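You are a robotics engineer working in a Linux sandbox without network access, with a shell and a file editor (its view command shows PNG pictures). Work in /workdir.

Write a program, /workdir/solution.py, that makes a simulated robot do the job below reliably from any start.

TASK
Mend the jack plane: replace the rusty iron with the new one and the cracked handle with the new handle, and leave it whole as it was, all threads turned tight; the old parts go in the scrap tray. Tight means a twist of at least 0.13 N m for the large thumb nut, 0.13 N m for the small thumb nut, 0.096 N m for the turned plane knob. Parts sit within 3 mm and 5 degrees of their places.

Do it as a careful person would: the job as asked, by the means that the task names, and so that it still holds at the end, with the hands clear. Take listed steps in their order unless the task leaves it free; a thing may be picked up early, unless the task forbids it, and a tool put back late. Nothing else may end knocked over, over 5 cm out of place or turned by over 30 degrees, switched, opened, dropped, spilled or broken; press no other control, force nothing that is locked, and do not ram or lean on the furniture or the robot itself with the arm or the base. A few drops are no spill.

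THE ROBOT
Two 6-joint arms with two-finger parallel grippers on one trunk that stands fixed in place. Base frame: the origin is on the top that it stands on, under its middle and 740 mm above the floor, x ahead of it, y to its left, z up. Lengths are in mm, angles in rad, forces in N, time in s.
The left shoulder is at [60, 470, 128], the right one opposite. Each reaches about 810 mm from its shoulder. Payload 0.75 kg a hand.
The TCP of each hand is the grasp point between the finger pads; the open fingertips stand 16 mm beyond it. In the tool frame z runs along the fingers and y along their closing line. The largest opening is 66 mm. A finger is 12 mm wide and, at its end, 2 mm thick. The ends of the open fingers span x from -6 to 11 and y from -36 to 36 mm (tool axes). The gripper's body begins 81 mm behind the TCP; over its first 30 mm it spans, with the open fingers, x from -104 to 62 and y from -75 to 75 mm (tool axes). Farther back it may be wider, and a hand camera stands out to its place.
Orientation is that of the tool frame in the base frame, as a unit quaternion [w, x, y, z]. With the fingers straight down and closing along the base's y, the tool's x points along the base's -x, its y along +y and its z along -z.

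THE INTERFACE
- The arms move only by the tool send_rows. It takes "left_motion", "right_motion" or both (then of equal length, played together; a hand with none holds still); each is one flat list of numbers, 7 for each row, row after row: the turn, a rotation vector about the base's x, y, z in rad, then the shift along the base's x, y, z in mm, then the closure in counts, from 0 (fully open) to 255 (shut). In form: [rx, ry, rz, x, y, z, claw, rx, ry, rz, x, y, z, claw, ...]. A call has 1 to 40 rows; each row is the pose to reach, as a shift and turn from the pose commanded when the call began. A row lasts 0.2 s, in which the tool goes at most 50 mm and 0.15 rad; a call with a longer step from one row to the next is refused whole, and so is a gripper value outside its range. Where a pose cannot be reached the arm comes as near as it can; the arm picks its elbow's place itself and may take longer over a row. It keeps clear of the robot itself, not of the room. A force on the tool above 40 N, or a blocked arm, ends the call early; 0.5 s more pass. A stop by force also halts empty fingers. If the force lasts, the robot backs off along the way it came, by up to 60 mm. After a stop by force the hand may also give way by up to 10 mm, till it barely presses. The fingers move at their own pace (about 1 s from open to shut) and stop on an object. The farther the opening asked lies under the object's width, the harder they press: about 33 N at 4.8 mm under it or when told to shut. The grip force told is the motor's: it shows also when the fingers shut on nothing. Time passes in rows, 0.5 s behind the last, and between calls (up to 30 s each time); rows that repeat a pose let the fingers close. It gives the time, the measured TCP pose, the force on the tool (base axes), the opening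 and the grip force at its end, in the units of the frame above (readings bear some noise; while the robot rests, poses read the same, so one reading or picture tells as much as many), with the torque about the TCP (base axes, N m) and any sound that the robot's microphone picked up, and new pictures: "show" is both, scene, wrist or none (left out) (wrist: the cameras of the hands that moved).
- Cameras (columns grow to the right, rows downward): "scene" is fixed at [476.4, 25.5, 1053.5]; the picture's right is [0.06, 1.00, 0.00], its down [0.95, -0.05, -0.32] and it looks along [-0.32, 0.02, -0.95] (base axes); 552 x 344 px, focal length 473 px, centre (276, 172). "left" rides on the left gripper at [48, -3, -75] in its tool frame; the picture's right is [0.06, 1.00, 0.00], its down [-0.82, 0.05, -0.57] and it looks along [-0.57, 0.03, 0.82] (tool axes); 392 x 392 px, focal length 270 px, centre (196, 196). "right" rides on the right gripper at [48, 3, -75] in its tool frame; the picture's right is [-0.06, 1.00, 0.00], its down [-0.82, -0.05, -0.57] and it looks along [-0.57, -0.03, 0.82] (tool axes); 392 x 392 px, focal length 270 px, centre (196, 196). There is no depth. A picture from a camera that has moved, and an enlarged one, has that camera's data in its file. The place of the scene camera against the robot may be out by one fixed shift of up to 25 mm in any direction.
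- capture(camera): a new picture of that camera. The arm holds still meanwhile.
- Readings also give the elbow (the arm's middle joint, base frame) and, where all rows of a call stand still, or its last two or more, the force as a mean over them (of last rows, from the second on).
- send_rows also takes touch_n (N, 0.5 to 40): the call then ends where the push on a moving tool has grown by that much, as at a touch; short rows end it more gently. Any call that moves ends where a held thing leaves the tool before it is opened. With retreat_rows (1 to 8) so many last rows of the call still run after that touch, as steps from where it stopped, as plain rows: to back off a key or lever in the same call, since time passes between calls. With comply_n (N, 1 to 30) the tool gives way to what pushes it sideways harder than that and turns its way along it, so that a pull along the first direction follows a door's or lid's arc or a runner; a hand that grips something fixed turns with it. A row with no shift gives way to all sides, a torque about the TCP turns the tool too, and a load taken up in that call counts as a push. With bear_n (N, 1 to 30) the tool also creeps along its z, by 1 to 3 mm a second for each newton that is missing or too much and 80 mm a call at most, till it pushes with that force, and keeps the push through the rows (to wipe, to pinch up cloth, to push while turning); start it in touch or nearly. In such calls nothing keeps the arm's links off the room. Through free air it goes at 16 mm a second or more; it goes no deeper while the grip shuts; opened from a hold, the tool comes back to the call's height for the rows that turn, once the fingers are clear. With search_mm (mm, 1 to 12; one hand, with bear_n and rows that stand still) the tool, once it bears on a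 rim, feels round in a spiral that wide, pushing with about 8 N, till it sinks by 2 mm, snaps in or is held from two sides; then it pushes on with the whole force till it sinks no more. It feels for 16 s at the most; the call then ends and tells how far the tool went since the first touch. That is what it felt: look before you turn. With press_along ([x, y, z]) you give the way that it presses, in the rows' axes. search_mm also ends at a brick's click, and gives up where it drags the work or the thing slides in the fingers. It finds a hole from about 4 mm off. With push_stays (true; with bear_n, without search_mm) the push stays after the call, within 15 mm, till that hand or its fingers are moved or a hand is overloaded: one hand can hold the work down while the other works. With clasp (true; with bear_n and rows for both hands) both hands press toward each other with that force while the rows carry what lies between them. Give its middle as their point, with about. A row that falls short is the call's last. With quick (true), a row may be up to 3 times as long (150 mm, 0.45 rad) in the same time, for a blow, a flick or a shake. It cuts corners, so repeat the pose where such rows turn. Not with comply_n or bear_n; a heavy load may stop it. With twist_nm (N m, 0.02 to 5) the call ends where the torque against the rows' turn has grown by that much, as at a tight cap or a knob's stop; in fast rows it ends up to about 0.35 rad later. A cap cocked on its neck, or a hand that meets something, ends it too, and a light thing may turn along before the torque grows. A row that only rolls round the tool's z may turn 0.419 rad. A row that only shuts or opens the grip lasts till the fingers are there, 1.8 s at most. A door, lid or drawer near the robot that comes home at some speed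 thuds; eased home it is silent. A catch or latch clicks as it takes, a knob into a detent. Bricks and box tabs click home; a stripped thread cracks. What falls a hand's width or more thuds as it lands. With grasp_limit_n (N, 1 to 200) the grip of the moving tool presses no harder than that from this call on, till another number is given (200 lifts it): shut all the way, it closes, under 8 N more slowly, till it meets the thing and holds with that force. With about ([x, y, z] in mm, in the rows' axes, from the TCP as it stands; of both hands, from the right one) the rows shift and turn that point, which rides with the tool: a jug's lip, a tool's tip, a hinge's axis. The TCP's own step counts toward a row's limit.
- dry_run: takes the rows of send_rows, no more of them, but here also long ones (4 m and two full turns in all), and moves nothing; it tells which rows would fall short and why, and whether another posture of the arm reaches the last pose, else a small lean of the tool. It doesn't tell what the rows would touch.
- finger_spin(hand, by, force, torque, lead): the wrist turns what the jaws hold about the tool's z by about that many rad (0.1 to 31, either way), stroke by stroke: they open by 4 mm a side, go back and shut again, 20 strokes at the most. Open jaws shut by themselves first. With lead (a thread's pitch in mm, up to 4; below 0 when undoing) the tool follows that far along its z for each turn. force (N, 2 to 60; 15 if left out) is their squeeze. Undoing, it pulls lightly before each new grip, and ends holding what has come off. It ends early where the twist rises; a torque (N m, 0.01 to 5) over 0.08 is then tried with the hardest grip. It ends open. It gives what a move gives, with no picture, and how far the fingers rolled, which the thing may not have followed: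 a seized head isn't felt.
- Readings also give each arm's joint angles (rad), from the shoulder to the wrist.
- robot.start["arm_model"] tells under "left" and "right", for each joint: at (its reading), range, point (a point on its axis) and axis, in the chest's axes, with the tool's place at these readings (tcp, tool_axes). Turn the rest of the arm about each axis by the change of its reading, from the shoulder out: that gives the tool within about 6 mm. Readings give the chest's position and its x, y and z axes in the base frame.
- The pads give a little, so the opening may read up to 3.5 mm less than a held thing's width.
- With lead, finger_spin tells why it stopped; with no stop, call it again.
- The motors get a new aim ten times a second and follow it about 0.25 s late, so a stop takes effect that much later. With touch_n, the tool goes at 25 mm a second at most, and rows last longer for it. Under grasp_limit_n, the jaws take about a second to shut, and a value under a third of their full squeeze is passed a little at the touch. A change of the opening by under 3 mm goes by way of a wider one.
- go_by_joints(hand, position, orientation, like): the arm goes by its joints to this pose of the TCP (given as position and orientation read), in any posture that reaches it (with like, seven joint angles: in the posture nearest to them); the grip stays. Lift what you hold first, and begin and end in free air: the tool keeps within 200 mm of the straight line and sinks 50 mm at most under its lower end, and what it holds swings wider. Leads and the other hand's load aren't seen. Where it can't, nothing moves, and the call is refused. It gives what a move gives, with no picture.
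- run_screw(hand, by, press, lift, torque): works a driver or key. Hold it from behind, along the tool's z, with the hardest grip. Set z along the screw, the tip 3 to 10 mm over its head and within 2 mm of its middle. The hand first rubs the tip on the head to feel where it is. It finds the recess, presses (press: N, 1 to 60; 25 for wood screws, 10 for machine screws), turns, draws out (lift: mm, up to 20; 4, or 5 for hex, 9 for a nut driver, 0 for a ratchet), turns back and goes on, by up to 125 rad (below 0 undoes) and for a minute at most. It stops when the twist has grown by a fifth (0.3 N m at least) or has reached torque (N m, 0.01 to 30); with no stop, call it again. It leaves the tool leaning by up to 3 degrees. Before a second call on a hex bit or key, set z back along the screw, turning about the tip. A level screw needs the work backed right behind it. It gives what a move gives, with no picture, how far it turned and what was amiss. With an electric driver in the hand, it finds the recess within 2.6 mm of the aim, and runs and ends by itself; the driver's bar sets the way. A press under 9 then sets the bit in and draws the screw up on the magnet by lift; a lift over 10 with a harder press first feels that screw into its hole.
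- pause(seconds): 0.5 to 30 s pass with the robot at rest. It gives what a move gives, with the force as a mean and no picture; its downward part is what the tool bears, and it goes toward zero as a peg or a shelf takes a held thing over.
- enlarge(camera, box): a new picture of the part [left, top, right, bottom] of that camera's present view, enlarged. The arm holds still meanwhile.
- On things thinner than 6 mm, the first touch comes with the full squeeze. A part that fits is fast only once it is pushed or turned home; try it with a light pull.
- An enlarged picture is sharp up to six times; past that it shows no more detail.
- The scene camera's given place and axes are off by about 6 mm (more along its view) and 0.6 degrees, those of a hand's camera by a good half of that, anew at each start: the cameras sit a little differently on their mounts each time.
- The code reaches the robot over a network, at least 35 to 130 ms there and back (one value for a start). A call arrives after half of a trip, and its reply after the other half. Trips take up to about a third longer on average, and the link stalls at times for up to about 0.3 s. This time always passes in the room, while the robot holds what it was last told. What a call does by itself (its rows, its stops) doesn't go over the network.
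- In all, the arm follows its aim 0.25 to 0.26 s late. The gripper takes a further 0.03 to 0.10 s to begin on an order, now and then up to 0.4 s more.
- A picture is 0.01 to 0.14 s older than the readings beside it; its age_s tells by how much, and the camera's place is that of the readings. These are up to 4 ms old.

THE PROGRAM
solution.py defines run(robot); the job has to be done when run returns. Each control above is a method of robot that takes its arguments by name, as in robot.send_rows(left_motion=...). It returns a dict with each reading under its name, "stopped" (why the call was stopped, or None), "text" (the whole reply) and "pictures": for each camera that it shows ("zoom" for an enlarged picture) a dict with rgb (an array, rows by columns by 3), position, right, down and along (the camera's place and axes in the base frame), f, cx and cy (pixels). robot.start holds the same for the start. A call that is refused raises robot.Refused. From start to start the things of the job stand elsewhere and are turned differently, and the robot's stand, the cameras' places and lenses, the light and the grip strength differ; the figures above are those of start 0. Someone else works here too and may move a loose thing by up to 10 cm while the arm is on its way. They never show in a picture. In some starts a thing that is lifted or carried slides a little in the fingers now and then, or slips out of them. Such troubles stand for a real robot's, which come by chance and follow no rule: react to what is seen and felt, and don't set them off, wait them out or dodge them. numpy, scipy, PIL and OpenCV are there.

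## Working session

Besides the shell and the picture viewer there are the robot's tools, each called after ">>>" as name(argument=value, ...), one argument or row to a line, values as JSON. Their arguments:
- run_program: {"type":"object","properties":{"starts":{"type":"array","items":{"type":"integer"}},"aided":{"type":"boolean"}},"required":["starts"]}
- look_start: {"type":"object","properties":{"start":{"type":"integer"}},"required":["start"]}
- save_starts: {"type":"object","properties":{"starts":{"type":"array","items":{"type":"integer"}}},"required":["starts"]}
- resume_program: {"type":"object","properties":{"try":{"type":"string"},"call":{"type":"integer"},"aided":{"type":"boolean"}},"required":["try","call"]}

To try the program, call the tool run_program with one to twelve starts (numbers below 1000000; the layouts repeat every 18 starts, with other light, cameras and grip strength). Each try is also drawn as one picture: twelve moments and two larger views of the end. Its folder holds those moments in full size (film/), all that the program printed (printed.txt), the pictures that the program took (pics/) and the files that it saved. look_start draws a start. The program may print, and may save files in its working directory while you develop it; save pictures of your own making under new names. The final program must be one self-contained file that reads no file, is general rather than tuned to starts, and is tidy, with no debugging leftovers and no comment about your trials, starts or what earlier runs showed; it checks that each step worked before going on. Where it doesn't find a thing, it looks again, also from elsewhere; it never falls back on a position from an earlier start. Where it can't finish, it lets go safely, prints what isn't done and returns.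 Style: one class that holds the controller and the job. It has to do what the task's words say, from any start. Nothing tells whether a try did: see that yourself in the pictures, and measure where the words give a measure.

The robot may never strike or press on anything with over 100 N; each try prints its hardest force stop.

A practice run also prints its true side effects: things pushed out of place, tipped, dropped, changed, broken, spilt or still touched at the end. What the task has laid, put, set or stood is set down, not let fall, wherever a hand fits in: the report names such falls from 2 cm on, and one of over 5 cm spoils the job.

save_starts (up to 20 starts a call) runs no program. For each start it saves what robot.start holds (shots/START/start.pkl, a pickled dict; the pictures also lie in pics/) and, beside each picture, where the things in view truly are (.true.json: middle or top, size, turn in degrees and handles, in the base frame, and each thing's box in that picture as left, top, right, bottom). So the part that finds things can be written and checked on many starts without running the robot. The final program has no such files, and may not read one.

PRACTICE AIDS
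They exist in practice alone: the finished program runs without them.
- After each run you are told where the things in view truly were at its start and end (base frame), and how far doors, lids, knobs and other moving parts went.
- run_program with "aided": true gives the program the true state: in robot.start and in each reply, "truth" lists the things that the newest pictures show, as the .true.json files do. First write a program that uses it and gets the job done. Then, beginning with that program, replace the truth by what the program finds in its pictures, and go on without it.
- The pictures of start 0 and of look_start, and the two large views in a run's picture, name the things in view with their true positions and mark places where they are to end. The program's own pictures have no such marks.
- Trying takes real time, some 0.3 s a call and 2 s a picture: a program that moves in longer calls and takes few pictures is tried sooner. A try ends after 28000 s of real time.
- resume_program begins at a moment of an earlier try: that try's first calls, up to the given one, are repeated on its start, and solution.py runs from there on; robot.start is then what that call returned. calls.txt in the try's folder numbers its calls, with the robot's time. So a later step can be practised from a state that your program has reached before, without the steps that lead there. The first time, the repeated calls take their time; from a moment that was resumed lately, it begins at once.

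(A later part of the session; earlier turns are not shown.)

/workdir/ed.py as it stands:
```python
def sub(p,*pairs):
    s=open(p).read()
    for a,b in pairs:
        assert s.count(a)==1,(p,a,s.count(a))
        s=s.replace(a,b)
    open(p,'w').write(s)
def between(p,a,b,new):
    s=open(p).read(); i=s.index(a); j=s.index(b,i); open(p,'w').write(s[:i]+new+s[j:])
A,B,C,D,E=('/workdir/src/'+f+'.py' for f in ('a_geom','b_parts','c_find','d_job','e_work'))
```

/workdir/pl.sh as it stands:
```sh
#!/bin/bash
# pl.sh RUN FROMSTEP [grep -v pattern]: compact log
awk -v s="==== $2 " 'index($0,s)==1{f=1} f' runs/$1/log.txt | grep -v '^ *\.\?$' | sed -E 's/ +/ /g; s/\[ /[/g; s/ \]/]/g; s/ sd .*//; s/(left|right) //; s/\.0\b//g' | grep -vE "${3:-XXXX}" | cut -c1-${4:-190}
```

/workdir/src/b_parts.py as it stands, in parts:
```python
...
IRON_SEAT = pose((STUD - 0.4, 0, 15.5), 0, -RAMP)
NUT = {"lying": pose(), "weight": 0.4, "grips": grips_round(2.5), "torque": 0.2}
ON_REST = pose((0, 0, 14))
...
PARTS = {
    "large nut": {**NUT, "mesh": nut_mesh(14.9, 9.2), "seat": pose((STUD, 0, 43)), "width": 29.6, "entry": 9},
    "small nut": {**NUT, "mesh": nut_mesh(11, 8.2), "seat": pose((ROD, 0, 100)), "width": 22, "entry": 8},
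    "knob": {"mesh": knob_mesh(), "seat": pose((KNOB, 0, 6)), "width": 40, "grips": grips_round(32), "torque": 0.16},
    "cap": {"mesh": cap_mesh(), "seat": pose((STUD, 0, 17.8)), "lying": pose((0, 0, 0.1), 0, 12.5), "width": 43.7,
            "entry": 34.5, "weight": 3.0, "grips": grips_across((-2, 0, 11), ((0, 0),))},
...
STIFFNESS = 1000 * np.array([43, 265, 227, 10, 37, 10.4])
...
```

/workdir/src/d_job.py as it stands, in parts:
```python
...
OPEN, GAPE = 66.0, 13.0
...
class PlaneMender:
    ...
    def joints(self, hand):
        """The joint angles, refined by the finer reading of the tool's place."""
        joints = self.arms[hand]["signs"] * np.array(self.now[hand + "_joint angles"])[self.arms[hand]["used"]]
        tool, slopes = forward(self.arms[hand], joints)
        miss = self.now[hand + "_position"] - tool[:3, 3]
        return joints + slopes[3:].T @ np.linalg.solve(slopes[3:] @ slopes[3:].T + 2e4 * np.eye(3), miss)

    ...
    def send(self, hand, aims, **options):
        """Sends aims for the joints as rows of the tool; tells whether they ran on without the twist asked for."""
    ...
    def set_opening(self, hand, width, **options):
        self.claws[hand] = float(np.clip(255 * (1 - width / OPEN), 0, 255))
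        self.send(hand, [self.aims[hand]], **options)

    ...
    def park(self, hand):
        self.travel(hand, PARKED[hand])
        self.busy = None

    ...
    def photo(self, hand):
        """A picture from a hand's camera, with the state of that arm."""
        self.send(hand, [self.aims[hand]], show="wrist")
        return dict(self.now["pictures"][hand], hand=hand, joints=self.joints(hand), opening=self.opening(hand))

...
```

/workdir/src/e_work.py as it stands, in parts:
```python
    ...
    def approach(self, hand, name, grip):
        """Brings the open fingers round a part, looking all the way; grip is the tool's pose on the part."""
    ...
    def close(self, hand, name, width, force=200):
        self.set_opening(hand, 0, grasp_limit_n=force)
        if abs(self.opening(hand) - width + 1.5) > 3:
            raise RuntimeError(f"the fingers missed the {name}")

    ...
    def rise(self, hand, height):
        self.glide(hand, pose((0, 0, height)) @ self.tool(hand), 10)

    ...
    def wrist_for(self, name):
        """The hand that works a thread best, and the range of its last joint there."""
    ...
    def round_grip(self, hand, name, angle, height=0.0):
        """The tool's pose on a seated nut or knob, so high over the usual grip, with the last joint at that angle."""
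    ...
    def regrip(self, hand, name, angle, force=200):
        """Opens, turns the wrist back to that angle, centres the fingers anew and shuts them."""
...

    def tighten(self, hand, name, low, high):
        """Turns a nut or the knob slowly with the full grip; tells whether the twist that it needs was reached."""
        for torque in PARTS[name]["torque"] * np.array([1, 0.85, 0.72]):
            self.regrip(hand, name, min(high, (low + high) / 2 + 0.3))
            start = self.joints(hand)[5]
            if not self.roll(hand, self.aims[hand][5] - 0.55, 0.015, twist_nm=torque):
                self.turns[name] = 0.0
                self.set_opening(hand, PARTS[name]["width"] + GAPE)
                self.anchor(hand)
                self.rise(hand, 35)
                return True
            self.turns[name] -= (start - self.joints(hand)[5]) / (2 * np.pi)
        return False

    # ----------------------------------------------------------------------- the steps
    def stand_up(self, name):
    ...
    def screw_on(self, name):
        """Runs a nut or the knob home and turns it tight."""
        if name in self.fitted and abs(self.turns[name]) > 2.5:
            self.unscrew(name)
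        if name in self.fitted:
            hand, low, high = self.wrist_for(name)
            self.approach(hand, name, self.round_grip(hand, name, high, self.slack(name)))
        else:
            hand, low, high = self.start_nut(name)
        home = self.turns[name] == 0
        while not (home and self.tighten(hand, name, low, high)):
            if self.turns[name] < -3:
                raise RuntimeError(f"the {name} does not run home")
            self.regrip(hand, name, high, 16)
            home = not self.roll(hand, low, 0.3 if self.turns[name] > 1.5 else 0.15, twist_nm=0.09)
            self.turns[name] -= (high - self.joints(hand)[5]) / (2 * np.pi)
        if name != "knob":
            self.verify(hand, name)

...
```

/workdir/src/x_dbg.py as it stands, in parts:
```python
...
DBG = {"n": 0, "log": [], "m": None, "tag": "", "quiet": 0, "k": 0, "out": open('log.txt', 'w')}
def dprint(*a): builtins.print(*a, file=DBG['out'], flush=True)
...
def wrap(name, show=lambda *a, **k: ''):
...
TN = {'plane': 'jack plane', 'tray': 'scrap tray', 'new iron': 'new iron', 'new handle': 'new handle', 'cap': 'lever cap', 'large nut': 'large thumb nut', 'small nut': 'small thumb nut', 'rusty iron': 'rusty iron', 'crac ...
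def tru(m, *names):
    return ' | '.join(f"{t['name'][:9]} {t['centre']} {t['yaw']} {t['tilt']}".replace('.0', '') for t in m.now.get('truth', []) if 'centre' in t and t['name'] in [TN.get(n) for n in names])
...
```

```bash
cd /workdir && python3 - <<'E'
from ed import *
between(E,'    def tighten(self','    # ----------------------------------------------------------------------- the steps','''    def wring(self, hand, needed):
        """Turns the wrist on in steps that shrink as the twist grows; gives the greatest twist that lasted."""
        twists = [0.0] * 4
        while len(twists) < 22 and np.mean(twists[-4:]) < 2 * needed:
            step = np.clip(1000 * (3.3 * needed - twists[-1]) / STIFFNESS[5], 0, 0.025)
            self.send(hand, [self.aims[hand] - step * np.eye(6)[5]] * 2)
            twists.append(self.now[hand + "_torque"][2])
        return np.convolve(twists, np.ones(4) / 4).max()

    def tighten(self, hand, name, angle):
        """Turns a nut or the knob in short strokes with the full grip; tells whether it has got tight.

        It has once it bears twice the twist that it needs, or, where the fingers slip before that, half as much again
        in several strokes."""
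        needed, firm = PARTS[name]["torque"], 0
        for stroke in range(8):
            self.regrip(hand, name, angle)
            twist = self.wring(hand, needed)
            self.turns[name] -= (angle - self.joints(hand)[5]) / (2 * np.pi)
            firm += twist > 1.35 * needed
            if twist >= 2 * needed or firm == 4:
                self.turns[name] = 0.0
                self.set_opening(hand, PARTS[name]["width"] + GAPE)
                self.rise(hand, 35)
                return True
            if stroke > 0 and twist < 0.6 * needed:
                break
        return False

''')
sub(E,('''while not (home and self.tighten(hand, name, low, high)):''','''while not (home and self.tighten(hand, name, min(high, (low + high) / 2 + 0.25))):'''),
 ("or, where the fingers slip before that, half as much again\n        in several strokes.","or, where the fingers slip before that, a third\n        more than it needs in several strokes."))
sub(B,('"torque": 0.2}','"torque": 0.13}'),('"torque": 0.16}','"torque": 0.096}'))
E
cat >> src/x_dbg.py <<'E'
wrap('wring', lambda m, r, hand, *a: f"{r:.2f} j5 {m.joints(hand)[5]:.3f} F {m.now[hand + '_contact_force']} G {m.now[hand + '_grasp_force']} " + ' '.join(f"{x[3][hand + '_torque'][2]:.2f}" for x in DBG['log'][-18:]) + ' ' + tru(m, 'plane', DBG['part']))
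E
cat > src/x_probe.py <<'E'


def after(m):
    def yaw(name):
        T = {t['name']: t for t in m.now['truth'] if 'centre' in t}
        return (T[TN[name]]['yaw'] - T['jack plane']['yaw']) % 360
    for name in ("large nut", "small nut"):
        if name not in m.fitted: continue
        DBG['part'] = name
        hand, low, high = m.wrist_for(name)
        m.approach(hand, name, m.round_grip(hand, name, 0.3))
        m.close(hand, name, PARTS[name]["width"])
        m.photo(hand); y0 = yaw(name); out = []
        for k in range(5):
            for i in range(4):
                m.send(hand, [m.aims[hand] - np.clip((0.1 + 0.04 * k - m.now[hand + '_torque'][2]) / 14, -0.005, 0.02) * np.eye(6)[5]] * 2); out.append(f"{m.now[hand + '_torque'][2]:.2f}")
            m.photo(hand); out.append(f"[{(y0 - yaw(name) + 180) % 360 - 180:.0f}]")
        dprint('PROBE', name, ' '.join(out))
        m.set_opening(hand, PARTS[name]["width"] + GAPE); m.rise(hand, 40)
    m.park(m.busy)
E
./build.sh src/x_dbg.py src/x_probe.py && python3 -c "import solution" && cat src/c_find.py && sed -n 1,95p src/b_parts.py
```

```text
1875 solution.py


# --------------------------------------------------------------------------- finding things
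NEUTRAL = np.array([0.095, 0.045])  # log(red / green) and log(blue / green) of grey, against the mat
HUES = {MAT: -NEUTRAL, RED: np.array([0.8, -0.1]), WOOD: np.array([0.36, -0.32]), RUST: np.array([0.42, -0.22]),
        BRASS: np.array([0.17, -0.4])}
CELL = 5.0
GRID = np.stack(np.meshgrid(np.arange(-260, 500, CELL), np.arange(-620, 620, CELL), indexing="ij"), axis=-1)


def fit_mount(shots, mount):
    """The camera's pose on the tool that best explains pictures of the fingers at known openings."""
    sets, centre, best = [], inv(mount), (mount, 0.0)
    for picture, opening in shots:
        mesh = finger_mesh(opening)
        tips = np.minimum(mesh["a"][:, 2], mesh["b"][:, 2]) > -31
        mesh.update({key: mesh[key][tips] for key in ("a", "b", "one", "two", "sharp", "tone")})
        sets.append((dict(picture, rgb=picture["rgb"][:round(picture["cy"] + 0.24 * picture["f"])]), mesh))
    for shift in product((0, -3, 3), (0, -3, 3), (0, -6, 6)):
        view, spread, shares = pose(shift) @ centre, camera_spread(centre, 0.35, (2.5, 2.5, 5)), []
        for picture, mesh in sets:
            view, share, spread = fit_edges([picture], mesh, view, spread, None, (8, 4, 2), None if shares else centre)
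            shares.append(share)
        best = max(best, (inv(view), np.mean(shares)), key=lambda fit: fit[1])
        if best[1] > 0.97:
            break
    return best


def silhouette(picture, mesh, margin=0, tone=None):
    """The pixels that a mesh in the camera's frame covers, or only its faces of one tone, with a margin."""
    mask = np.zeros(picture["rgb"].shape[:2], np.uint8)
    shown = (mesh["triangles"][..., 2].min(axis=1) > 5) & ((mesh["paint"] == tone) | (tone is None))
    for corners in pixels(picture, mesh["triangles"][shown]):
        cv2.fillConvexPoly(mask, np.clip(corners, -9000, 9000).round().astype(np.int32), 1)
    return cv2.dilate(mask, np.ones((2 * margin + 1,) * 2, np.uint8)) > 0


def from_above(picture, camera, image, height=0.0):
    """An image of the picture's size laid on the grid at that height; zero where the camera sees it badly or not."""
    points = np.dstack([GRID, np.full(GRID.shape[:2], height)])
    seen = moved(inv(camera), points)
    places = pixels(picture, seen)
    steep = norm(points[..., :2] - camera[:2, 3], axis=2) < 2.2 * (camera[2, 3] - height)
    return sampled(image.astype(np.float32), places) * (within(picture, places) & (seen[..., 2] > 20) & steep)


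def tone_maps(picture, camera, blind):
    """How well each pixel suits each tone, from 0 to 1. The greenest of the bench near the robot is the mat."""
    logs = np.log(cv2.GaussianBlur(picture["rgb"].astype(np.float32), (0, 0), 0.9) + 4)
    colours = np.dstack([logs[..., 0] - logs[..., 1], logs[..., 2] - logs[..., 1], logs[..., 1]])
    bench = from_above(picture, camera, ~blind & (colours[..., 2] > 3.6)) * (norm(GRID / (1, 1.7), axis=2) < 360) > 0.99
    samples = np.stack([from_above(picture, camera, colours[..., k])[bench] for k in range(3)], axis=1)
    samples = samples if len(samples) > 20 else colours.reshape(-1, 3)
    redness = samples @ (2, 1, 0)
    colours -= np.median(samples[redness <= np.percentile(redness, 8) + 0.08], axis=0)
    chroma, brightness = colours[..., :2] - NEUTRAL, colours[..., 2]
    maps = {}
    for tone, hue in HUES.items():
        depth = np.clip(chroma @ hue / (hue @ hue), 0.6, 1.4)[..., None]
        maps[tone] = np.exp(-(norm(chroma - depth * hue, axis=2) / (0.06 + 0.07 * norm(hue))) ** 4)
    colourless = norm(chroma, axis=2) < 0.17
    maps[MAT] *= (chroma @ unit(NEUTRAL) < -0.5 * norm(NEUTRAL)) & (logs.min(axis=2) < 5.46)
    maps[GREY] = colourless * (1 - maps[MAT]) * (brightness > -1)
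    maps[STEEL] = maps[GREY] * np.clip(2 + 3 * brightness, 0, 1)
    maps[PALE] = maps[GREY] * (brightness > 0.3)
    maps[DARK] = maps[PLAIN] = colourless * np.clip(-1 - 5 * brightness, 0, 1)
    return maps


def probes(mesh):
    """Points, tones and weights by which to spot a thing from above: some on each of its tones, some round it."""
    surface = skin(mesh, 3.0)
    points, paint = surface["points"], surface["paint"]
    near = cKDTree(points[:, :2]).query(points[:, :2], 12)[1]
    shown = paint[near[np.arange(len(points)), points[near, 2].argmax(axis=1)]] == paint
    groups = [(points[shown & (paint == tone)], tone) for tone in set(paint[shown])]
    groups = [(group[::1 + len(group) // 60], tone) for group, tone in groups if len(group) > 30 and tone != PLAIN]
    around = (points[::7, None, :2] + circle(11, 0, 8)[:, :2]).reshape(-1, 2)
    around = around[cKDTree(points[:, :2]).query(around)[0] > 9]
    weights = [0.65 / len(groups)] * len(groups) + [0.35]
    groups.append((np.c_[around, np.zeros(len(around))][::1 + len(around) // 60], MAT))
    return [(point, tone, weight / len(group)) for (group, tone), weight in zip(groups, weights) for point in group]


def sightings(picture, camera, evidence, mesh, yaws):
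    """The places where the tones speak most for a mesh that rests on the bench, with their scores."""
    marks, layers, scores = probes(mesh), {}, []
    for yaw in yaws:
        score, turn = np.zeros(GRID.shape[:2], np.float32), pose(yaw=yaw)[:2, :3] / CELL
        for point, tone, weight in marks:
            key = tone, round(point[2] / 8)
            if key not in layers:
                layer = from_above(picture, camera, evidence[tone], 8.0 * key[1])
                layer = (layer + cv2.dilate(layer, np.ones((3, 3)))) / 2
                layers[key] = np.pad(np.minimum(layer, 0.3 if tone == MAT else 1), 40)
            row, column = np.round(turn @ point + 40).astype(int)
            score += weight * layers[key][row:row + len(score), column:column + score.shape[1]]
        scores.append(score)
    scores, found = np.array(scores), []
    for _ in range(4):
        turn, row, column = np.unravel_index(scores.argmax(), scores.shape)
        found.append((scores.max(), pose((*GRID[row, column], 0), yaws[turn])))
        alike = abs((yaws - yaws[turn] + 180) % 360 - 180) < 35
        scores[alike, max(row - 5, 0):row + 6, max(column - 5, 0):column + 6] = -1
    return found


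def likeness(picture, evidence, mesh):
    """How well the tones in and round its silhouette bear out a mesh in the camera's frame, from -1 to 1."""
    tones = set(mesh["paint"])
    inside = silhouette(picture, mesh)
    agreed = np.max([np.where(silhouette(picture, mesh, 0, tone), evidence[tone], -1) for tone in tones], axis=0)
    beside = silhouette(picture, mesh, 6) & ~silhouette(picture, mesh, 2)
    if not inside.any() or not beside.any():
        return -1.0
    unlike = np.where(evidence[MAT] > 0, 1, -np.max([np.maximum(evidence[tone], 0) for tone in tones], axis=0))
    framed = within(picture, pixels(picture, mesh["a"])).mean()
    return framed * (0.6 * agreed[inside].mean() + 0.4 * unlike[beside].mean())


# --------------------------------------------------------------------------- the things (mm)
UP = (0, 0, 1)
STUD, ROD, KNOB, RAMP = -16.3, 97.7, -120.3, 12.0


def body_mesh():
    """The bare plane: its origin is the middle of the sole, and x runs from the toe to the heel."""
    wall = [(-150, 0), (150, 0), (150, 7.6), (13.3, 10.3), (-14.6, 21.1), (-41.1, 26.3), (-60.2, 26.3),
            (-80.6, 22.1), (-105.4, 10.1), (-150, 7.1)]
    return joined(prism(wall, 24.6, 28, STEEL), prism(wall, -28, -24.6, STEEL),
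                  block((-150, 150), (-24.6, 24.6), (0, 5.6), PLAIN),
                  prism([(-51, 5.6), (20.3, 5.6), (20.3, 21.3), (-51, 6.2)], -24.5, 24.5, PLAIN),
                  placed(lathe([(3, 12), (3, 50.3), (1.9, 52)], PLAIN, 12, 50), pose((STUD, 0, 0))),
                  placed(lathe([(3, 6), (3, 106.3), (1.9, 108)], PLAIN, 12, 50), pose((ROD, 0, 0))))


def knob_mesh():
    return lathe([(14, 0), (13.9, 3), (10.1, 10), (9.3, 14), (11, 20), (18.7, 32), (20.15, 38), (17.5, 46),
                  (10.7, 50), (5, 51)], WOOD, 32)


def iron_mesh(tone):
    blade = prism([(-60, -2), (60, -2), (60, 2), (-51, 2), (-60, -1.7)], -23.7, 23.7, tone)
    return joined(blade, mark(circle(4, 2.05), UP, HOLE), mark([(-51, -23.7, 2.02), (-51, 23.7, 2.02)], UP, PLAIN))


def cap_mesh():
    mesh = prism([(-42.7, -9.6), (29.7, 6.5), (30.1, 16.8), (17.9, 24.2), (-14.5, 24.4), (-29.9, 11.3),
                  (-42.8, -6.3)], -21.85, 21.85, RED)
    mesh["sharp"][:] = True
    return joined(mesh, mark(circle(4, 24.5), UP, HOLE))


def nut_mesh(radius, collar):
    return joined(lathe([(collar, 0), (collar, 4.2)], BRASS),
                  lathe([(radius, 4.2), (radius, 12.6), (radius - 0.7, 13.5)], BRASS),
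                  mark(circle(radius - 0.5, 13.4), UP, HOLE), mark(circle(3.1, 13.55), UP, HOLE))


def handle_mesh(tone):
    profile = [(-39.4, 0), (39, 0), (40.1, 8), (28.5, 15.8), (14.5, 71.4), (15.8, 79.6), (28.1, 87.2), (29.1, 93.4),
               (-17.2, 94.1), (-23.2, 85.8), (-21.9, 68.4), (-11.7, 25.7), (-19.5, 15.1), (-39, 11.6)]
    return joined(prism(profile, -11.9, 11.9, tone, 1.1), mark(circle(4, 94), UP, HOLE))


def rest_mesh():
    """The rest, in the frame of the iron that lies on it."""
    return joined(block((-39, -31), (-25, 85), (-14, -2), GREY), block((31, 39), (-25, 85), (-14, -2), GREY))


def tray_mesh():
    walls = [block((-85, 85), (y - 1.5, y + 1.5), (4, 28), GREY) for y in (-108.5, 108.5)]
    walls += [block((x - 1.5, x + 1.5), (-107, 107), (4, 28), GREY) for x in (-83.5, 83.5)]
    return joined(block((-85, 85), (-110, 110), (0, 4), GREY), *walls)


def stand_mesh(margin=0):
    """The robot's trunk and the feet of its arms, with the margin that the controller keeps round these."""
    trunk = loft([circle(radius, z) + (x, 0, 0) for radius, x, z in
                  ((46, 0, 0), (46, 0, 45), (40, 0, 46), (40, 0, 100), (26, -4, 101), (26, -105, 500))], DARK)
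    foot = lathe([(105 + margin, 0), (105 + margin, 22 + 2.3 * margin), (65 + margin, 23 + 2.3 * margin),
                  (65 + margin, 90 + margin), (50, 170)], DARK)
    return joined(trunk, placed(foot, pose((60, 470, 0))), placed(foot, pose((60, -470, 0))))


def finger_mesh(opening):
    sections = ((15.2, 8.4, -1.5, 0, 1.8), (0, 11.4, -6.9, 1.44, 8.6), (-30, 17.4, -17.8, 4.4, 21.8),
                (-50, 21, -25, 6.4, 31))
    return joined(*[loft([[(x, side * (opening / 2 + y), z) for x, y in ((near, inner), (far, inner), (far, outer),
                                                                          (near, outer))]
                          for z, near, far, inner, outer in sections], DARK, 179) for side in (1, -1)])


def gripping(shift, yaw=0.0, lean=0.0):
    """The tool's pose with its fingertips at a point: straight down, then leant about the closing line."""
    return pose(shift, yaw, lean) @ np.diag([-1.0, 1, -1, 1]) @ pose((0, 0, -FINGERTIP))


def grips_across(shift, leans):
    """Grips that close along the part's y, with the camera on either side, and what speaks against each."""
    return [(gripping(shift, yaw, lean if yaw == 0 else -lean) @ pose((-PAD_MIDDLE, 0, 0)), cost)
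            for lean, cost in leans for yaw in (0, 180)]


def grips_by_waist():
    """Grips that close across a handle's waist, from all sides: with them a handle that lies is stood up."""
    return [(pose((1.5, 0, 45), 0, -13.7) @ gripping((0, 0, slide), yaw, side * lean) @ pose((-PAD_MIDDLE, 0, 4)), 3.0)
            for yaw, side, lean, slide in product((90, -90), (1, -1), (30, 45, 60, 75, 90, 135), (0, 7, -10))]


def grips_round(height):
    return [(gripping((0, 0, height), yaw), 0.0) for yaw in range(0, 360, 20)]
```

>>> run_program(
  starts=[136,137,138,139,140,141,142,143,144,145,146,147],
  aided=true,
)

```text
start 136: the program ran to its end; ended at 1565 s after 752 calls; force stops 0; side effects: none; picture: runs/031_start136/film.png
truly, at the start (base frame, mm): jack plane middle [169.0, 76.0, 54.0], turned 87.0 degrees; new iron middle [267.0, 362.0, 14.0], turned 101.0 degrees; lever cap middle [168.0, 53.0, 26.0], turned 87.0 degrees; new handle middle [48.0, 234.0, 47.0], turned 34.0 degrees; turned plane knob middle [164.0, -44.0, 32.0], turned 87.0 degrees; large thumb nut middle [168.0, 60.0, 50.0], turned 87.0 degrees; small thumb nut middle [174.0, 174.0, 107.0], turned 87.0 degrees; rusty iron middle [168.0, 59.0, 16.0], turned 87.0 degrees; cracked handle middle [174.0, 174.0, 53.0], turned 87.0 degrees; iron rest middle [237.0, 356.0, 6.0], turned 101.0 degrees; scrap tray middle [160.0, -230.0, 14.0], turned 90.0 degrees
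truly, at the end (base frame, mm): jack plane middle [169.0, 85.0, 54.0], turned 86.0 degrees; new iron middle [168.0, 68.0, 16.0], turned 86.0 degrees; lever cap middle [168.0, 62.0, 26.0], turned 86.0 degrees; new handle middle [176.0, 183.0, 53.0], turned 86.0 degrees; turned plane knob middle [160.0, -34.0, 32.0], turned 86.0 degrees; large thumb nut middle [168.0, 69.0, 50.0], turned -66.0 degrees; small thumb nut middle [176.0, 183.0, 107.0], turned 48.0 degrees; rusty iron middle [100.0, -231.0, 6.0], turned 90.0 degrees; cracked handle middle [204.0, -188.0, 51.0], turned 0.0 degrees; scrap top [160.0, -230.0, 4.0], turned 90.0 degrees; iron rest middle [238.0, 356.0, 6.0], turned 101.0 degrees; scrap tray middle [160.0, -230.0, 14.0], turned 90.0 degrees
[678] The plane is mended.

start 137: the program ran to its end; ended at 1649 s after 807 calls; force stops 0; side effects: none; picture: runs/031_start137/film.png
truly, at the start (base frame, mm): jack plane middle [150.0, 79.0, 54.0], turned 78.0 degrees; new iron middle [183.0, 350.0, 14.0], turned 108.0 degrees; lever cap middle [145.0, 57.0, 26.0], turned 78.0 degrees; new handle middle [20.0, 242.0, 47.0], turned -101.0 degrees; turned plane knob middle [125.0, -39.0, 32.0], turned 78.0 degrees; large thumb nut middle [147.0, 63.0, 50.0], turned 78.0 degrees; small thumb nut middle [171.0, 174.0, 107.0], turned 78.0 degrees; rusty iron middle [147.0, 62.0, 16.0], turned 78.0 degrees; cracked handle middle [171.0, 174.0, 53.0], turned 78.0 degrees; scrap top [160.0, -230.0, 4.0], turned 90.0 degrees; iron rest middle [155.0, 341.0, 6.0], turned 108.0 degrees; scrap tray middle [160.0, -230.0, 14.0], turned 90.0 degrees
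truly, at the end (base frame, mm): jack plane middle [149.0, 89.0, 54.0], turned 77.0 degrees; new iron middle [146.0, 72.0, 16.0], turned 77.0 degrees; lever cap middle [145.0, 67.0, 26.0], turned 77.0 degrees; new handle middle [172.0, 185.0, 53.0], turned 77.0 degrees; turned plane knob middle [122.0, -28.0, 32.0], turned 77.0 degrees; large thumb nut middle [146.0, 74.0, 50.0], turned 86.0 degrees; small thumb nut middle [172.0, 185.0, 107.0], turned -119.0 degrees; rusty iron middle [222.0, -230.0, 6.0], turned 90.0 degrees; cracked handle middle [159.0, -243.0, 51.0], turned 89.0 degrees; scrap top [160.0, -230.0, 4.0], turned 90.0 degrees; iron rest middle [155.0, 341.0, 6.0], turned 108.0 degrees; scrap tray middle [160.0, -230.0, 14.0], turned 90.0 degrees
[593] Mishap: the left arm stopped in row 2 (left hand): the held thing left the tool; the commanded pose is now the measured one.
[732] The plane is mended.

start 138: the program ran to its end; ended at 1674 s after 802 calls; force stops 0; side effects: none; picture: runs/031_start138/film.png
truly, at the start (base frame, mm): jack plane middle [114.0, -17.0, 54.0], turned 82.0 degrees; new iron middle [115.0, 311.0, 14.0], turned 84.0 degrees; lever cap middle [111.0, -40.0, 26.0], turned 82.0 degrees; new handle middle [-5.0, 156.0, 47.0], turned -178.0 degrees; turned plane knob middle [97.0, -136.0, 32.0], turned 82.0 degrees; large thumb nut middle [112.0, -33.0, 50.0], turned 82.0 degrees; small thumb nut middle [128.0, 80.0, 107.0], turned 82.0 degrees; rusty iron middle [112.0, -34.0, 16.0], turned 82.0 degrees; cracked handle middle [128.0, 80.0, 53.0], turned 82.0 degrees; scrap top [160.0, -280.0, 4.0], turned 90.0 degrees; scrap tray middle [160.0, -280.0, 14.0], turned 90.0 degrees; iron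 rest middle [85.0, 314.0, 6.0], turned 84.0 degrees
truly, at the end (base frame, mm): jack plane middle [115.0, -33.0, 54.0], turned 78.0 degrees; new iron middle [111.0, -50.0, 16.0], turned 78.0 degrees; lever cap middle [109.0, -56.0, 26.0], turned 79.0 degrees; new handle middle [135.0, 63.0, 53.0], turned 78.0 degrees; turned plane knob middle [90.0, -150.0, 32.0], turned 78.0 degrees; large thumb nut middle [112.0, -48.0, 50.0], turned 13.0 degrees; small thumb nut middle [135.0, 63.0, 107.0], turned -104.0 degrees; rusty iron middle [208.0, -278.0, 6.0], turned 90.0 degrees; cracked handle middle [115.0, -237.0, 51.0], turned -180.0 degrees; scrap top [160.0, -280.0, 4.0], turned 90.0 degrees; scrap tray middle [160.0, -280.0, 14.0], turned 90.0 degrees; iron rest middle [85.0, 314.0, 6.0], turned 84.0 degrees
[719] The plane is mended.

start 139: the program ran to its end; ended at 1567 s after 772 calls; force stops 0; side effects: none; picture: runs/031_start139/film.png
truly, at the start (base frame, mm): jack plane middle [164.0, 83.0, 54.0], turned 107.0 degrees; new iron middle [301.0, 309.0, 14.0], turned 82.0 degrees; lever cap middle [170.0, 61.0, 26.0], turned 107.0 degrees; new handle middle [127.0, 333.0, 47.0], turned -109.0 degrees; turned plane knob middle [198.0, -32.0, 32.0], turned 107.0 degrees; large thumb nut middle [168.0, 67.0, 50.0], turned 107.0 degrees; small thumb nut middle [135.0, 177.0, 107.0], turned 107.0 degrees; rusty iron middle [168.0, 67.0, 16.0], turned 107.0 degrees; cracked handle middle [135.0, 177.0, 53.0], turned 107.0 degrees; iron rest middle [272.0, 313.0, 6.0], turned 82.0 degrees; scrap tray middle [210.0, -230.0, 14.0], turned 90.0 degrees
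truly, at the end (base frame, mm): jack plane middle [160.0, 94.0, 54.0], turned 106.0 degrees; new iron middle [164.0, 77.0, 16.0], turned 107.0 degrees; lever cap middle [167.0, 72.0, 26.0], turned 107.0 degrees; new handle middle [132.0, 187.0, 53.0], turned 106.0 degrees; turned plane knob middle [194.0, -22.0, 32.0], turned 106.0 degrees; large thumb nut middle [164.0, 78.0, 50.0], turned 163.0 degrees; small thumb nut middle [132.0, 188.0, 107.0], turned 54.0 degrees; rusty iron middle [269.0, -226.0, 6.0], turned -90.0 degrees; cracked handle middle [166.0, -188.0, 51.0], turned 0.0 degrees; scrap top [210.0, -230.0, 4.0], turned 90.0 degrees; iron rest middle [272.0, 313.0, 6.0], turned 82.0 degrees; scrap tray middle [210.0, -230.0, 14.0], turned 90.0 degrees
[237] Mishap: the left arm stopped in row 9 (left hand): the held thing left the tool; the commanded pose is now the measured one.
[695] The plane is mended.

start 140: the program ran to its end; ended at 1570 s after 784 calls; force stops 0; side effects: none; picture: runs/031_start140/film.png
truly, at the start (base frame, mm): jack plane middle [109.0, 36.0, 54.0], turned 99.0 degrees; new iron middle [103.0, 286.0, 14.0], turned 112.0 degrees; lever cap middle [113.0, 14.0, 26.0], turned 99.0 degrees; new handle middle [240.0, 95.0, 47.0], turned 114.0 degrees; turned plane knob middle [128.0, -82.0, 32.0], turned 99.0 degrees; large thumb nut middle [112.0, 20.0, 50.0], turned 99.0 degrees; small thumb nut middle [94.0, 133.0, 107.0], turned 99.0 degrees; rusty iron middle [112.0, 20.0, 16.0], turned 99.0 degrees; cracked handle middle [94.0, 133.0, 53.0], turned 99.0 degrees; scrap top [160.0, -230.0, 4.0], turned 90.0 degrees; scrap tray middle [160.0, -230.0, 14.0], turned 90.0 degrees; iron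 rest middle [76.0, 274.0, 6.0], turned 112.0 degrees
truly, at the end (base frame, mm): jack plane middle [109.0, 47.0, 54.0], turned 98.0 degrees; new iron middle [112.0, 31.0, 16.0], turned 98.0 degrees; lever cap middle [113.0, 24.0, 26.0], turned 98.0 degrees; new handle middle [97.0, 144.0, 53.0], turned 98.0 degrees; turned plane knob middle [125.0, -72.0, 32.0], turned 98.0 degrees; large thumb nut middle [111.0, 31.0, 50.0], turned 107.0 degrees; small thumb nut middle [96.0, 144.0, 107.0], turned 71.0 degrees; rusty iron middle [222.0, -230.0, 6.0], turned 90.0 degrees; cracked handle middle [161.0, -245.0, 51.0], turned -90.0 degrees; scrap top [160.0, -230.0, 4.0], turned 90.0 degrees; scrap tray middle [160.0, -230.0, 14.0], turned 90.0 degrees; iron rest middle [76.0, 274.0, 6.0], turned 112.0 degrees
[710] The plane is mended.

start 141: the program ran to its end; ended at 1788 s after 842 calls; force stops 0; side effects: none; picture: runs/031_start141/film.png
truly, at the start (base frame, mm): jack plane middle [139.0, 92.0, 54.0], turned 78.0 degrees; new iron middle [262.0, 335.0, 14.0], turned 89.0 degrees; lever cap middle [135.0, 70.0, 26.0], turned 78.0 degrees; new handle middle [91.0, 114.0, 30.0], turned 141.0 degrees; turned plane knob middle [115.0, -26.0, 32.0], turned 78.0 degrees; large thumb nut middle [136.0, 76.0, 50.0], turned 78.0 degrees; small thumb nut middle [159.0, 188.0, 107.0], turned 78.0 degrees; rusty iron middle [136.0, 75.0, 16.0], turned 78.0 degrees; cracked handle middle [159.0, 188.0, 53.0], turned 78.0 degrees; scrap top [160.0, -230.0, 4.0], turned 90.0 degrees; iron rest middle [232.0, 336.0, 6.0], turned 89.0 degrees; scrap tray middle [160.0, -230.0, 14.0], turned 90.0 degrees
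truly, at the end (base frame, mm): jack plane middle [139.0, 105.0, 54.0], turned 76.0 degrees; new iron middle [135.0, 88.0, 16.0], turned 76.0 degrees; lever cap middle [135.0, 82.0, 26.0], turned 76.0 degrees; new handle middle [163.0, 199.0, 53.0], turned 76.0 degrees; turned plane knob middle [111.0, -12.0, 32.0], turned 76.0 degrees; large thumb nut middle [136.0, 89.0, 50.0], turned 76.0 degrees; small thumb nut middle [163.0, 200.0, 107.0], turned 47.0 degrees; rusty iron middle [101.0, -226.0, 6.0], turned 90.0 degrees; cracked handle middle [206.0, -187.0, 51.0], turned 0.0 degrees; scrap top [160.0, -230.0, 4.0], turned 90.0 degrees; iron rest middle [232.0, 336.0, 6.0], turned 89.0 degrees; scrap tray middle [160.0, -230.0, 14.0], turned 90.0 degrees
[760] The plane is mended.

start 142: the program ran to its end; ended at 1622 s after 822 calls; force stops 0; side effects: none; picture: runs/031_start142/film.png
truly, at the start (base frame, mm): jack plane middle [198.0, -7.0, 54.0], turned 97.0 degrees; new iron middle [208.0, 346.0, 14.0], turned 106.0 degrees; lever cap middle [201.0, -29.0, 26.0], turned 97.0 degrees; new handle middle [57.0, 128.0, 47.0], turned -160.0 degrees; turned plane knob middle [214.0, -126.0, 32.0], turned 97.0 degrees; large thumb nut middle [200.0, -23.0, 50.0], turned 97.0 degrees; small thumb nut middle [185.0, 90.0, 107.0], turned 97.0 degrees; rusty iron middle [200.0, -23.0, 16.0], turned 97.0 degrees; cracked handle middle [185.0, 90.0, 53.0], turned 97.0 degrees; scrap top [210.0, -280.0, 4.0], turned 90.0 degrees; scrap tray middle [210.0, -280.0, 14.0], turned 90.0 degrees; iron rest middle [180.0, 337.0, 6.0], turned 106.0 degrees
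truly, at the end (base frame, mm): jack plane middle [197.0, -12.0, 54.0], turned 93.0 degrees; new iron middle [198.0, -30.0, 16.0], turned 94.0 degrees; lever cap middle [199.0, -34.0, 26.0], turned 93.0 degrees; new handle middle [192.0, 86.0, 53.0], turned 93.0 degrees; turned plane knob middle [204.0, -132.0, 32.0], turned 93.0 degrees; large thumb nut middle [198.0, -28.0, 50.0], turned -49.0 degrees; small thumb nut middle [191.0, 86.0, 107.0], turned -136.0 degrees; rusty iron middle [272.0, -280.0, 6.0], turned -90.0 degrees; cracked handle middle [166.0, -239.0, 51.0], turned 180.0 degrees; scrap top [210.0, -280.0, 4.0], turned 90.0 degrees; iron rest middle [180.0, 337.0, 6.0], turned 106.0 degrees; scrap tray middle [210.0, -280.0, 14.0], turned 90.0 degrees
[743] The plane is mended.

start 143: the program ran to its end; ended at 2258 s after 1120 calls; force stops 0; side effects: none; picture: runs/031_start143/film.png
truly, at the start (base frame, mm): jack plane middle [166.0, 23.0, 54.0], turned 77.0 degrees; new iron middle [184.0, 303.0, 14.0], turned 64.0 degrees; lever cap middle [161.0, 2.0, 26.0], turned 77.0 degrees; new handle middle [10.0, 128.0, 47.0], turned 116.0 degrees; turned plane knob middle [140.0, -94.0, 32.0], turned 77.0 degrees; large thumb nut middle [162.0, 8.0, 50.0], turned 77.0 degrees; small thumb nut middle [187.0, 119.0, 107.0], turned 77.0 degrees; rusty iron middle [162.0, 7.0, 16.0], turned 77.0 degrees; cracked handle middle [187.0, 119.0, 53.0], turned 77.0 degrees; scrap top [160.0, -280.0, 4.0], turned 90.0 degrees; iron rest middle [157.0, 316.0, 6.0], turned 64.0 degrees; scrap tray middle [160.0, -280.0, 14.0], turned 90.0 degrees
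truly, at the end (base frame, mm): jack plane middle [158.0, 42.0, 54.0], turned 71.0 degrees; new iron middle [153.0, 25.0, 16.0], turned 71.0 degrees; lever cap middle [151.0, 20.0, 26.0], turned 71.0 degrees; new handle middle [190.0, 135.0, 53.0], turned 71.0 degrees; turned plane knob middle [119.0, -71.0, 32.0], turned 71.0 degrees; large thumb nut middle [153.0, 27.0, 50.0], turned -179.0 degrees; small thumb nut middle [190.0, 135.0, 107.0], turned -41.0 degrees; rusty iron middle [209.0, -276.0, 6.0], turned 90.0 degrees; cracked handle middle [117.0, -282.0, 51.0], turned -90.0 degrees; scrap top [161.0, -279.0, 4.0], turned 90.0 degrees; iron rest middle [157.0, 316.0, 6.0], turned 64.0 degrees; scrap tray middle [161.0, -279.0, 14.0], turned 90.0 degrees
[407] Mishap: the large nut does not sit right.
[572] Mishap: the large nut does not sit right.
[1044] The plane is mended.

start 144: the program ran to its end; ended at 1691 s after 826 calls; force stops 0; side effects: none; picture: runs/031_start144/film.png
truly, at the start (base frame, mm): jack plane middle [164.0, -20.0, 54.0], turned 113.0 degrees; new iron middle [243.0, 322.0, 14.0], turned 75.0 degrees; lever cap middle [173.0, -41.0, 26.0], turned 113.0 degrees; new handle middle [52.0, 199.0, 47.0], turned -3.0 degrees; turned plane knob middle [212.0, -130.0, 32.0], turned 113.0 degrees; large thumb nut middle [171.0, -35.0, 50.0], turned 113.0 degrees; small thumb nut middle [126.0, 70.0, 107.0], turned 113.0 degrees; rusty iron middle [171.0, -35.0, 16.0], turned 113.0 degrees; cracked handle middle [126.0, 70.0, 53.0], turned 113.0 degrees; scrap top [210.0, -280.0, 4.0], turned 90.0 degrees; scrap tray middle [210.0, -280.0, 14.0], turned 90.0 degrees; iron rest middle [214.0, 330.0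, 6.0], turned 75.0 degrees
truly, at the end (base frame, mm): jack plane middle [163.0, -19.0, 54.0], turned 111.0 degrees; new iron middle [170.0, -35.0, 16.0], turned 110.0 degrees; lever cap middle [172.0, -40.0, 26.0], turned 110.0 degrees; new handle middle [130.0, 73.0, 53.0], turned 110.0 degrees; turned plane knob middle [206.0, -131.0, 32.0], turned 111.0 degrees; large thumb nut middle [169.0, -34.0, 50.0], turned -56.0 degrees; small thumb nut middle [129.0, 73.0, 107.0], turned 132.0 degrees; rusty iron middle [273.0, -280.0, 6.0], turned -90.0 degrees; cracked handle middle [165.0, -239.0, 51.0], turned -180.0 degrees; scrap top [210.0, -280.0, 4.0], turned 90.0 degrees; iron rest middle [214.0, 330.0, 6.0], turned 75.0 degrees; scrap tray middle [210.0, -280.0, 14.0], turned 90.0 degrees
[177] Mishap: the right arm stopped in row 8 (right hand): the held thing left the tool; the commanded pose is now the measured one.
[745] The plane is mended.

start 145: the program ran to its end; ended at 1901 s after 937 calls; force stops 0; side effects: none; picture: runs/031_start145/film.png
truly, at the start (base frame, mm): jack plane middle [103.0, 66.0, 54.0], turned 95.0 degrees; new iron middle [254.0, 254.0, 14.0], turned 120.0 degrees; lever cap middle [105.0, 43.0, 26.0], turned 95.0 degrees; new handle middle [218.0, 258.0, 28.0], turned -143.0 degrees; turned plane knob middle [113.0, -54.0, 32.0], turned 95.0 degrees; large thumb nut middle [104.0, 50.0, 50.0], turned 95.0 degrees; small thumb nut middle [95.0, 163.0, 107.0], turned 95.0 degrees; rusty iron middle [104.0, 49.0, 16.0], turned 95.0 degrees; cracked handle middle [95.0, 163.0, 53.0], turned 95.0 degrees; scrap top [160.0, -230.0, 4.0], turned 90.0 degrees; iron rest middle [228.0, 239.0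, 6.0], turned 120.0 degrees; scrap tray middle [160.0, -230.0, 14.0], turned 90.0 degrees
truly, at the end (base frame, mm): jack plane middle [103.0, 73.0, 54.0], turned 93.0 degrees; new iron middle [104.0, 56.0, 16.0], turned 94.0 degrees; lever cap middle [104.0, 49.0, 26.0], turned 94.0 degrees; new handle middle [97.0, 170.0, 53.0], turned 93.0 degrees; turned plane knob middle [110.0, -47.0, 32.0], turned 93.0 degrees; large thumb nut middle [104.0, 57.0, 50.0], turned -175.0 degrees; small thumb nut middle [97.0, 171.0, 107.0], turned -43.0 degrees; rusty iron middle [222.0, -230.0, 6.0], turned 90.0 degrees; cracked handle middle [158.0, -248.0, 51.0], turned -92.0 degrees; scrap top [160.0, -230.0, 4.0], turned 90.0 degrees; iron rest middle [230.0, 233.0, 6.0], turned 122.0 degrees; scrap tray middle [160.0, -230.0, 14.0], turned 90.0 degrees
[104] Mishap: the new handle is not where it was.
[132] Mishap: the left arm stopped in row 22 (left hand): the held thing left the tool; the commanded pose is now the measured one.
[859] The plane is mended.

start 146: the program ran to its end; ended at 1231 s after 558 calls; force stops 0; side effects: none; picture: runs/031_start146/film.png
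truly, at the start (base frame, mm): jack plane middle [161.0, 28.0, 54.0], turned 111.0 degrees; new iron middle [262.0, 318.0, 14.0], turned 107.0 degrees; lever cap middle [170.0, 7.0, 26.0], turned 111.0 degrees; new handle middle [33.0, 146.0, 47.0], turned -96.0 degrees; turned plane knob middle [205.0, -83.0, 32.0], turned 111.0 degrees; large thumb nut middle [167.0, 13.0, 50.0], turned 111.0 degrees; small thumb nut middle [125.0, 119.0, 107.0], turned 111.0 degrees; rusty iron middle [167.0, 13.0, 16.0], turned 111.0 degrees; cracked handle middle [125.0, 119.0, 53.0], turned 111.0 degrees; scrap top [160.0, -230.0, 4.0], turned 90.0 degrees; iron rest middle [233.0, 309.0, 6.0], turned 107.0 degrees; scrap tray middle [160.0, -230.0, 14.0], turned 90.0 degrees
truly, at the end (base frame, mm): jack plane middle [159.0, 37.0, 54.0], turned 110.0 degrees; new iron middle [165.0, 20.0, 15.0], turned 111.0 degrees; lever cap middle [168.0, 15.0, 26.0], turned 110.0 degrees; new handle middle [125.0, 129.0, 53.0], turned 110.0 degrees; turned plane knob middle [201.0, -76.0, 32.0], turned 110.0 degrees; large thumb nut middle [165.0, 22.0, 50.0], turned 105.0 degrees; small thumb nut middle [200.0, 176.0, 7.0], turned -170.0 degrees; rusty iron middle [223.0, -229.0, 6.0], turned 90.0 degrees; cracked handle middle [160.0, -244.0, 51.0], turned -90.0 degrees; scrap top [160.0, -230.0, 4.0], turned 90.0 degrees; scrap tray middle [160.0, -230.0, 14.0], turned 90.0 degrees; iron rest middle [236.0, 310.0, 6.0], turned 107.0 degrees; plane leaflet middle [-196.0, -7.0, 133.0], turned 90.0 degrees
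[554] Mishap: the left arm cannot reach its goal.
[554] Mishap: the left arm cannot reach its goal.
[554] Mishap: the left arm cannot reach its goal.
[554] Mishap: the left arm cannot reach its goal.
[554] Mishap: the left arm cannot reach its goal.
[554] Mishap: the left arm cannot reach its goal.
[554] Mishap: the left arm cannot reach its goal.
[554] Mishap: the left arm cannot reach its goal.
[554] Mishap: the left arm cannot reach its goal.
[554] Mishap: the left arm cannot reach its goal.
[554] Mishap: the left arm cannot reach its goal.
[554] Mishap: the left arm cannot reach its goal.
[554] Mishap: the left arm cannot reach its goal.
[554] Mishap: the left arm cannot reach its goal.
[554] Not done: fit new handle, screw on small nut, screw on knob.
Traceback (most recent call last):
  File "solution.py", line 1852, in run
    if 'after' in globals(): after(m)
                             ~~~~~^^^
  File "solution.py", line 1866, in after
    m.approach(hand, name, m.round_grip(hand, name, 0.3))
    ~~~~~~~~~~^^^^^^^^^^^^^^^^^^^^^^^^^^^^^^^^^^^^^^^^^^^
  File "solution.py", line 1345, in approach
    self.look(hand, thing)
    ~~~~~~~~~^^^^^^^^^^^^^
  File "solution.py", line 1802, in g
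    r = f(self, *a, **k)
  File "solution.py", line 1016, in look
    self.inspect(picture)
    ~~~~~~~~~~~~^^^^^^^^^
  File "solution.py", line 1802, in g
    r = f(self, *a, **k)
  File "solution.py", line 1032, in inspect
    raise RuntimeError(f"the {name} has left the fingers")
RuntimeError: the new handle has left the fingers

start 147: the program ran to its end; ended at 1609 s after 764 calls; force stops 0; side effects: none; picture: runs/031_start147/film.png
truly, at the start (base frame, mm): jack plane middle [145.0, 60.0, 54.0], turned 100.0 degrees; new iron middle [213.0, 352.0, 14.0], turned 101.0 degrees; lever cap middle [149.0, 38.0, 26.0], turned 100.0 degrees; new handle middle [274.0, 29.0, 47.0], turned 114.0 degrees; turned plane knob middle [166.0, -58.0, 32.0], turned 100.0 degrees; large thumb nut middle [147.0, 44.0, 50.0], turned 100.0 degrees; small thumb nut middle [127.0, 156.0, 107.0], turned 100.0 degrees; rusty iron middle [148.0, 43.0, 16.0], turned 100.0 degrees; cracked handle middle [127.0, 156.0, 53.0], turned 100.0 degrees; scrap top [160.0, -230.0, 4.0], turned 90.0 degrees; iron rest middle [184.0, 346.0, 6.0], turned 101.0 degrees; scrap tray middle [160.0, -230.0, 14.0], turned 90.0 degrees
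truly, at the end (base frame, mm): jack plane middle [141.0, 83.0, 54.0], turned 98.0 degrees; new iron middle [143.0, 65.0, 16.0], turned 98.0 degrees; lever cap middle [145.0, 60.0, 26.0], turned 98.0 degrees; new handle middle [128.0, 181.0, 53.0], turned 98.0 degrees; turned plane knob middle [157.0, -36.0, 32.0], turned 98.0 degrees; large thumb nut middle [143.0, 67.0, 50.0], turned -87.0 degrees; small thumb nut middle [128.0, 180.0, 107.0], turned -129.0 degrees; rusty iron middle [223.0, -230.0, 6.0], turned 90.0 degrees; cracked handle middle [164.0, -243.0, 51.0], turned -91.0 degrees; scrap top [160.0, -229.0, 4.0], turned 90.0 degrees; iron rest middle [184.0, 346.0, 6.0], turned 101.0 degrees; scrap tray middle [160.0, -229.0, 14.0], turned 90.0 degrees
[691] The plane is mended.
```

```bash
cd /workdir && for s in 136 137 138 139 140 141 142 143 144 145 146 147; do echo -n "$s: "; awk '/^====/{printf " |%s",$2} /wring/{printf " %s",$5}' runs/031_start$s/log.txt | sed 's/|[0-7] //g; s/|9 |10 |11 //; s/|14//'; echo; done; grep -h PROBE runs/031_*/log.txt | sed 's/0\././g' | cut -c7-
```

```text
136:  |8 0.28 |12 0.27 |13 0.24 
137:  |8 0.25 0.26 |12 0.26 |13 0.24 
138:  |8 0.18 0.26 |12 0.24 0.26 |13 0.20 
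139:  |8 0.23 0.27 |12 0.26 |13 0.28 
140:  |8 0.28 |12 0.26 |13 0.22 
141:  |8 0.27 |12 0.21 0.29 |13 0.25 
142:  |8 0.24 0.26 |12 0.23 0.26 0.29 |13 0.22 
143:  |8 0.27 0.26 0.27 |12 0.18 0.26 0.26 |13 0.21 
144:  |8 0.28 |12 0.22 0.24 0.27 |13 0.26 
145:  |8 0.24 0.27 |12 0.26 |13 0.25 
146:  |8 0.23 0.27 |12
147:  |8 0.21 0.26 |12 0.27 |13 0.23 
large nut .02 .07 .02 .07 [0] .07 .10 .02 .05 [2] .06 .02 .11 .08 [4] .08 .09 .09 .06 [6] .09 .13 .12 .10 [9]
small nut .07 .04 .14 .12 [0] .09 .14 .06 .10 [0] .06 .15 .07 .08 [1] .11 .07 .09 .09 [1] .07 .07 .05 .08 [1]
large nut .09 .02 .04 .08 [1] .10 .03 .13 .01 [2] .03 .10 .06 .10 [4] .08 .08 .08 .10 [6] .09 .09 .11 .13 [9]
small nut .09 .12 .11 .10 [0] .09 .07 .16 .12 [1] .11 .18 .14 .13 [1] .17 .15 .25 .19 [2] .16 .26 .21 .19 [3]
large nut -.01 .15 .12 .11 [1] .07 .08 .02 .13 [1] .01 .12 .07 .07 [1] .08 .09 .10 .09 [1] .13 .10 .15 .10 [1]
small nut .08 .11 .10 .09 [1] .08 .12 .10 .17 [1] .11 .09 .21 .16 [1] .11 .18 .24 .16 [2] .24 .21 .16 .17 [3]
large nut .03 .08 .08 .03 [1] .06 .07 .04 .03 [2] .09 .06 .05 .01 [4] .08 .01 .05 .03 [8] .07 .08 .09 .05 [10]
small nut .12 .07 .12 .08 [0] .07 .18 .06 .12 [0] .21 .17 .11 .18 [1] .22 .16 .12 .20 [1] .19 .33 .07 .30 [3]
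large nut -.01 .05 .09 .05 [1] .05 .11 .05 .03 [2] .05 .06 .04 .09 [4] .09 .07 .11 .06 [6] .09 .08 .10 .08 [9]
small nut .15 .09 .10 .05 [0] .06 .07 .20 .14 [1] .12 .10 .15 .12 [1] .12 .20 .18 .11 [2] .28 .22 .15 .27 [2]
large nut .00 .07 .04 .07 [0] .03 .09 .05 .10 [2] .09 .09 .06 .10 [3] .11 .14 .12 .11 [5] .09 .11 .10 .17 [8]
small nut .04 .02 .13 .06 [0] .09 .08 .14 .09 [0] .18 .15 .12 .11 [1] .10 .16 .23 .18 [1] .22 .16 .26 .22 [2]
large nut .11 .07 .04 .04 [1] .07 .06 .06 .03 [2] .07 .08 .12 .10 [4] .09 .09 .09 .06 [7] .10 .10 .10 .09 [10]
small nut .01 .11 .08 .07 [0] .09 .16 .12 .11 [0] .10 .15 .12 .19 [1] .19 .15 .27 .10 [1] .25 .18 .16 .25 [2]
large nut .07 .10 .10 .05 [1] .18 .08 .09 .07 [1] .14 .16 .10 .16 [2] .13 .18 .17 .09 [2] .16 .15 .16 .14 [3]
small nut .07 .03 .03 .07 [0] .09 .00 .12 .11 [0] .08 .09 .11 .05 [0] .10 .11 .13 .17 [1] .17 .23 .20 .16 [1]
large nut .08 .02 .07 .06 [1] .01 .05 .10 .03 [2] .07 .08 .07 .10 [4] .09 .08 .08 .06 [6] .09 .12 .08 .05 [9]
small nut .07 .07 .08 .09 [0] .08 .05 .18 .14 [0] .12 .15 .16 .26 [1] .14 .14 .26 .18 [1] .16 .17 .25 .16 [2]
large nut .03 .08 .06 .03 [1] .07 .13 .16 .12 [1] .14 .04 .16 .15 [1] .20 .13 .13 .12 [2] .21 .25 .18 .27 [4]
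small nut .06 .05 .08 .20 [1] .14 .10 .07 .07 [1] .20 .16 .14 .12 [1] .19 .13 .19 .14 [2] .19 .17 .17 .21 [3]
large nut -.01 .09 .03 .06 [1] .08 .09 .04 .07 [2] .06 .07 .07 .06 [4] .08 .14 .05 .08 [6] .10 .11 .09 .13 [9]
small nut .09 .10 .08 .16 [1] .08 .09 .19 .11 [1] .13 .09 .21 .14 [2] .21 .19 .10 .19 [3] .24 .18 .24 .18 [3]
```

```bash
cd /workdir && ./pl.sh 031_start146 11 'fit o' 170 | tail -50 | head -40
```

```text
 "", line 1710, in back_off
 "", line 1396, in lift
 "", line 1377, in pull
---- recover None set()
!!!! Mishap: the arm cannot reach its goal.
 "", line 1730, in attempt
 "", line 1842, in recover
 "", line 1717, in recover
 "", line 1710, in back_off
 "", line 1396, in lift
 "", line 1377, in pull
---- recover None set()
!!!! Mishap: the arm cannot reach its goal.
 "", line 1730, in attempt
 "", line 1842, in recover
 "", line 1717, in recover
 "", line 1710, in back_off
 "", line 1396, in lift
 "", line 1377, in pull
---- recover None set()
!!!! Mishap: the arm cannot reach its goal.
 "", line 1730, in attempt
 "", line 1842, in recover
 "", line 1717, in recover
 "", line 1710, in back_off
 "", line 1396, in lift
 "", line 1377, in pull
!!!! Not done: fit new handle, screw on small nut, screw on knob.
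[554-554 t1218] wrist_for large nut -2.9 2.9
[555-557 t1230] travel at [166. 24. 131.] miss [-0.2 0.3 -0.1] [-1. -0. -0.] F [0.9, -2.4, 1] w 42.6
Traceback (most recent call last):
 File "solution.py", line 1852, in run
 if 'after' in globals(): after(m)
 ~~~~~^^^
 File "solution.py", line 1866, in after
 m.approach(hand, name, m.round_grip(hand, name, 0.3))
 ~~~~~~~~~~^^^^^^^^^^^^^^^^^^^^^^^^^^^^^^^^^^^^^^^^^^^
 File "solution.py", line 1345, in approach
 self.look(hand, thing)
 ~~~~~~~~~^^^^^^^^^^^^^
```

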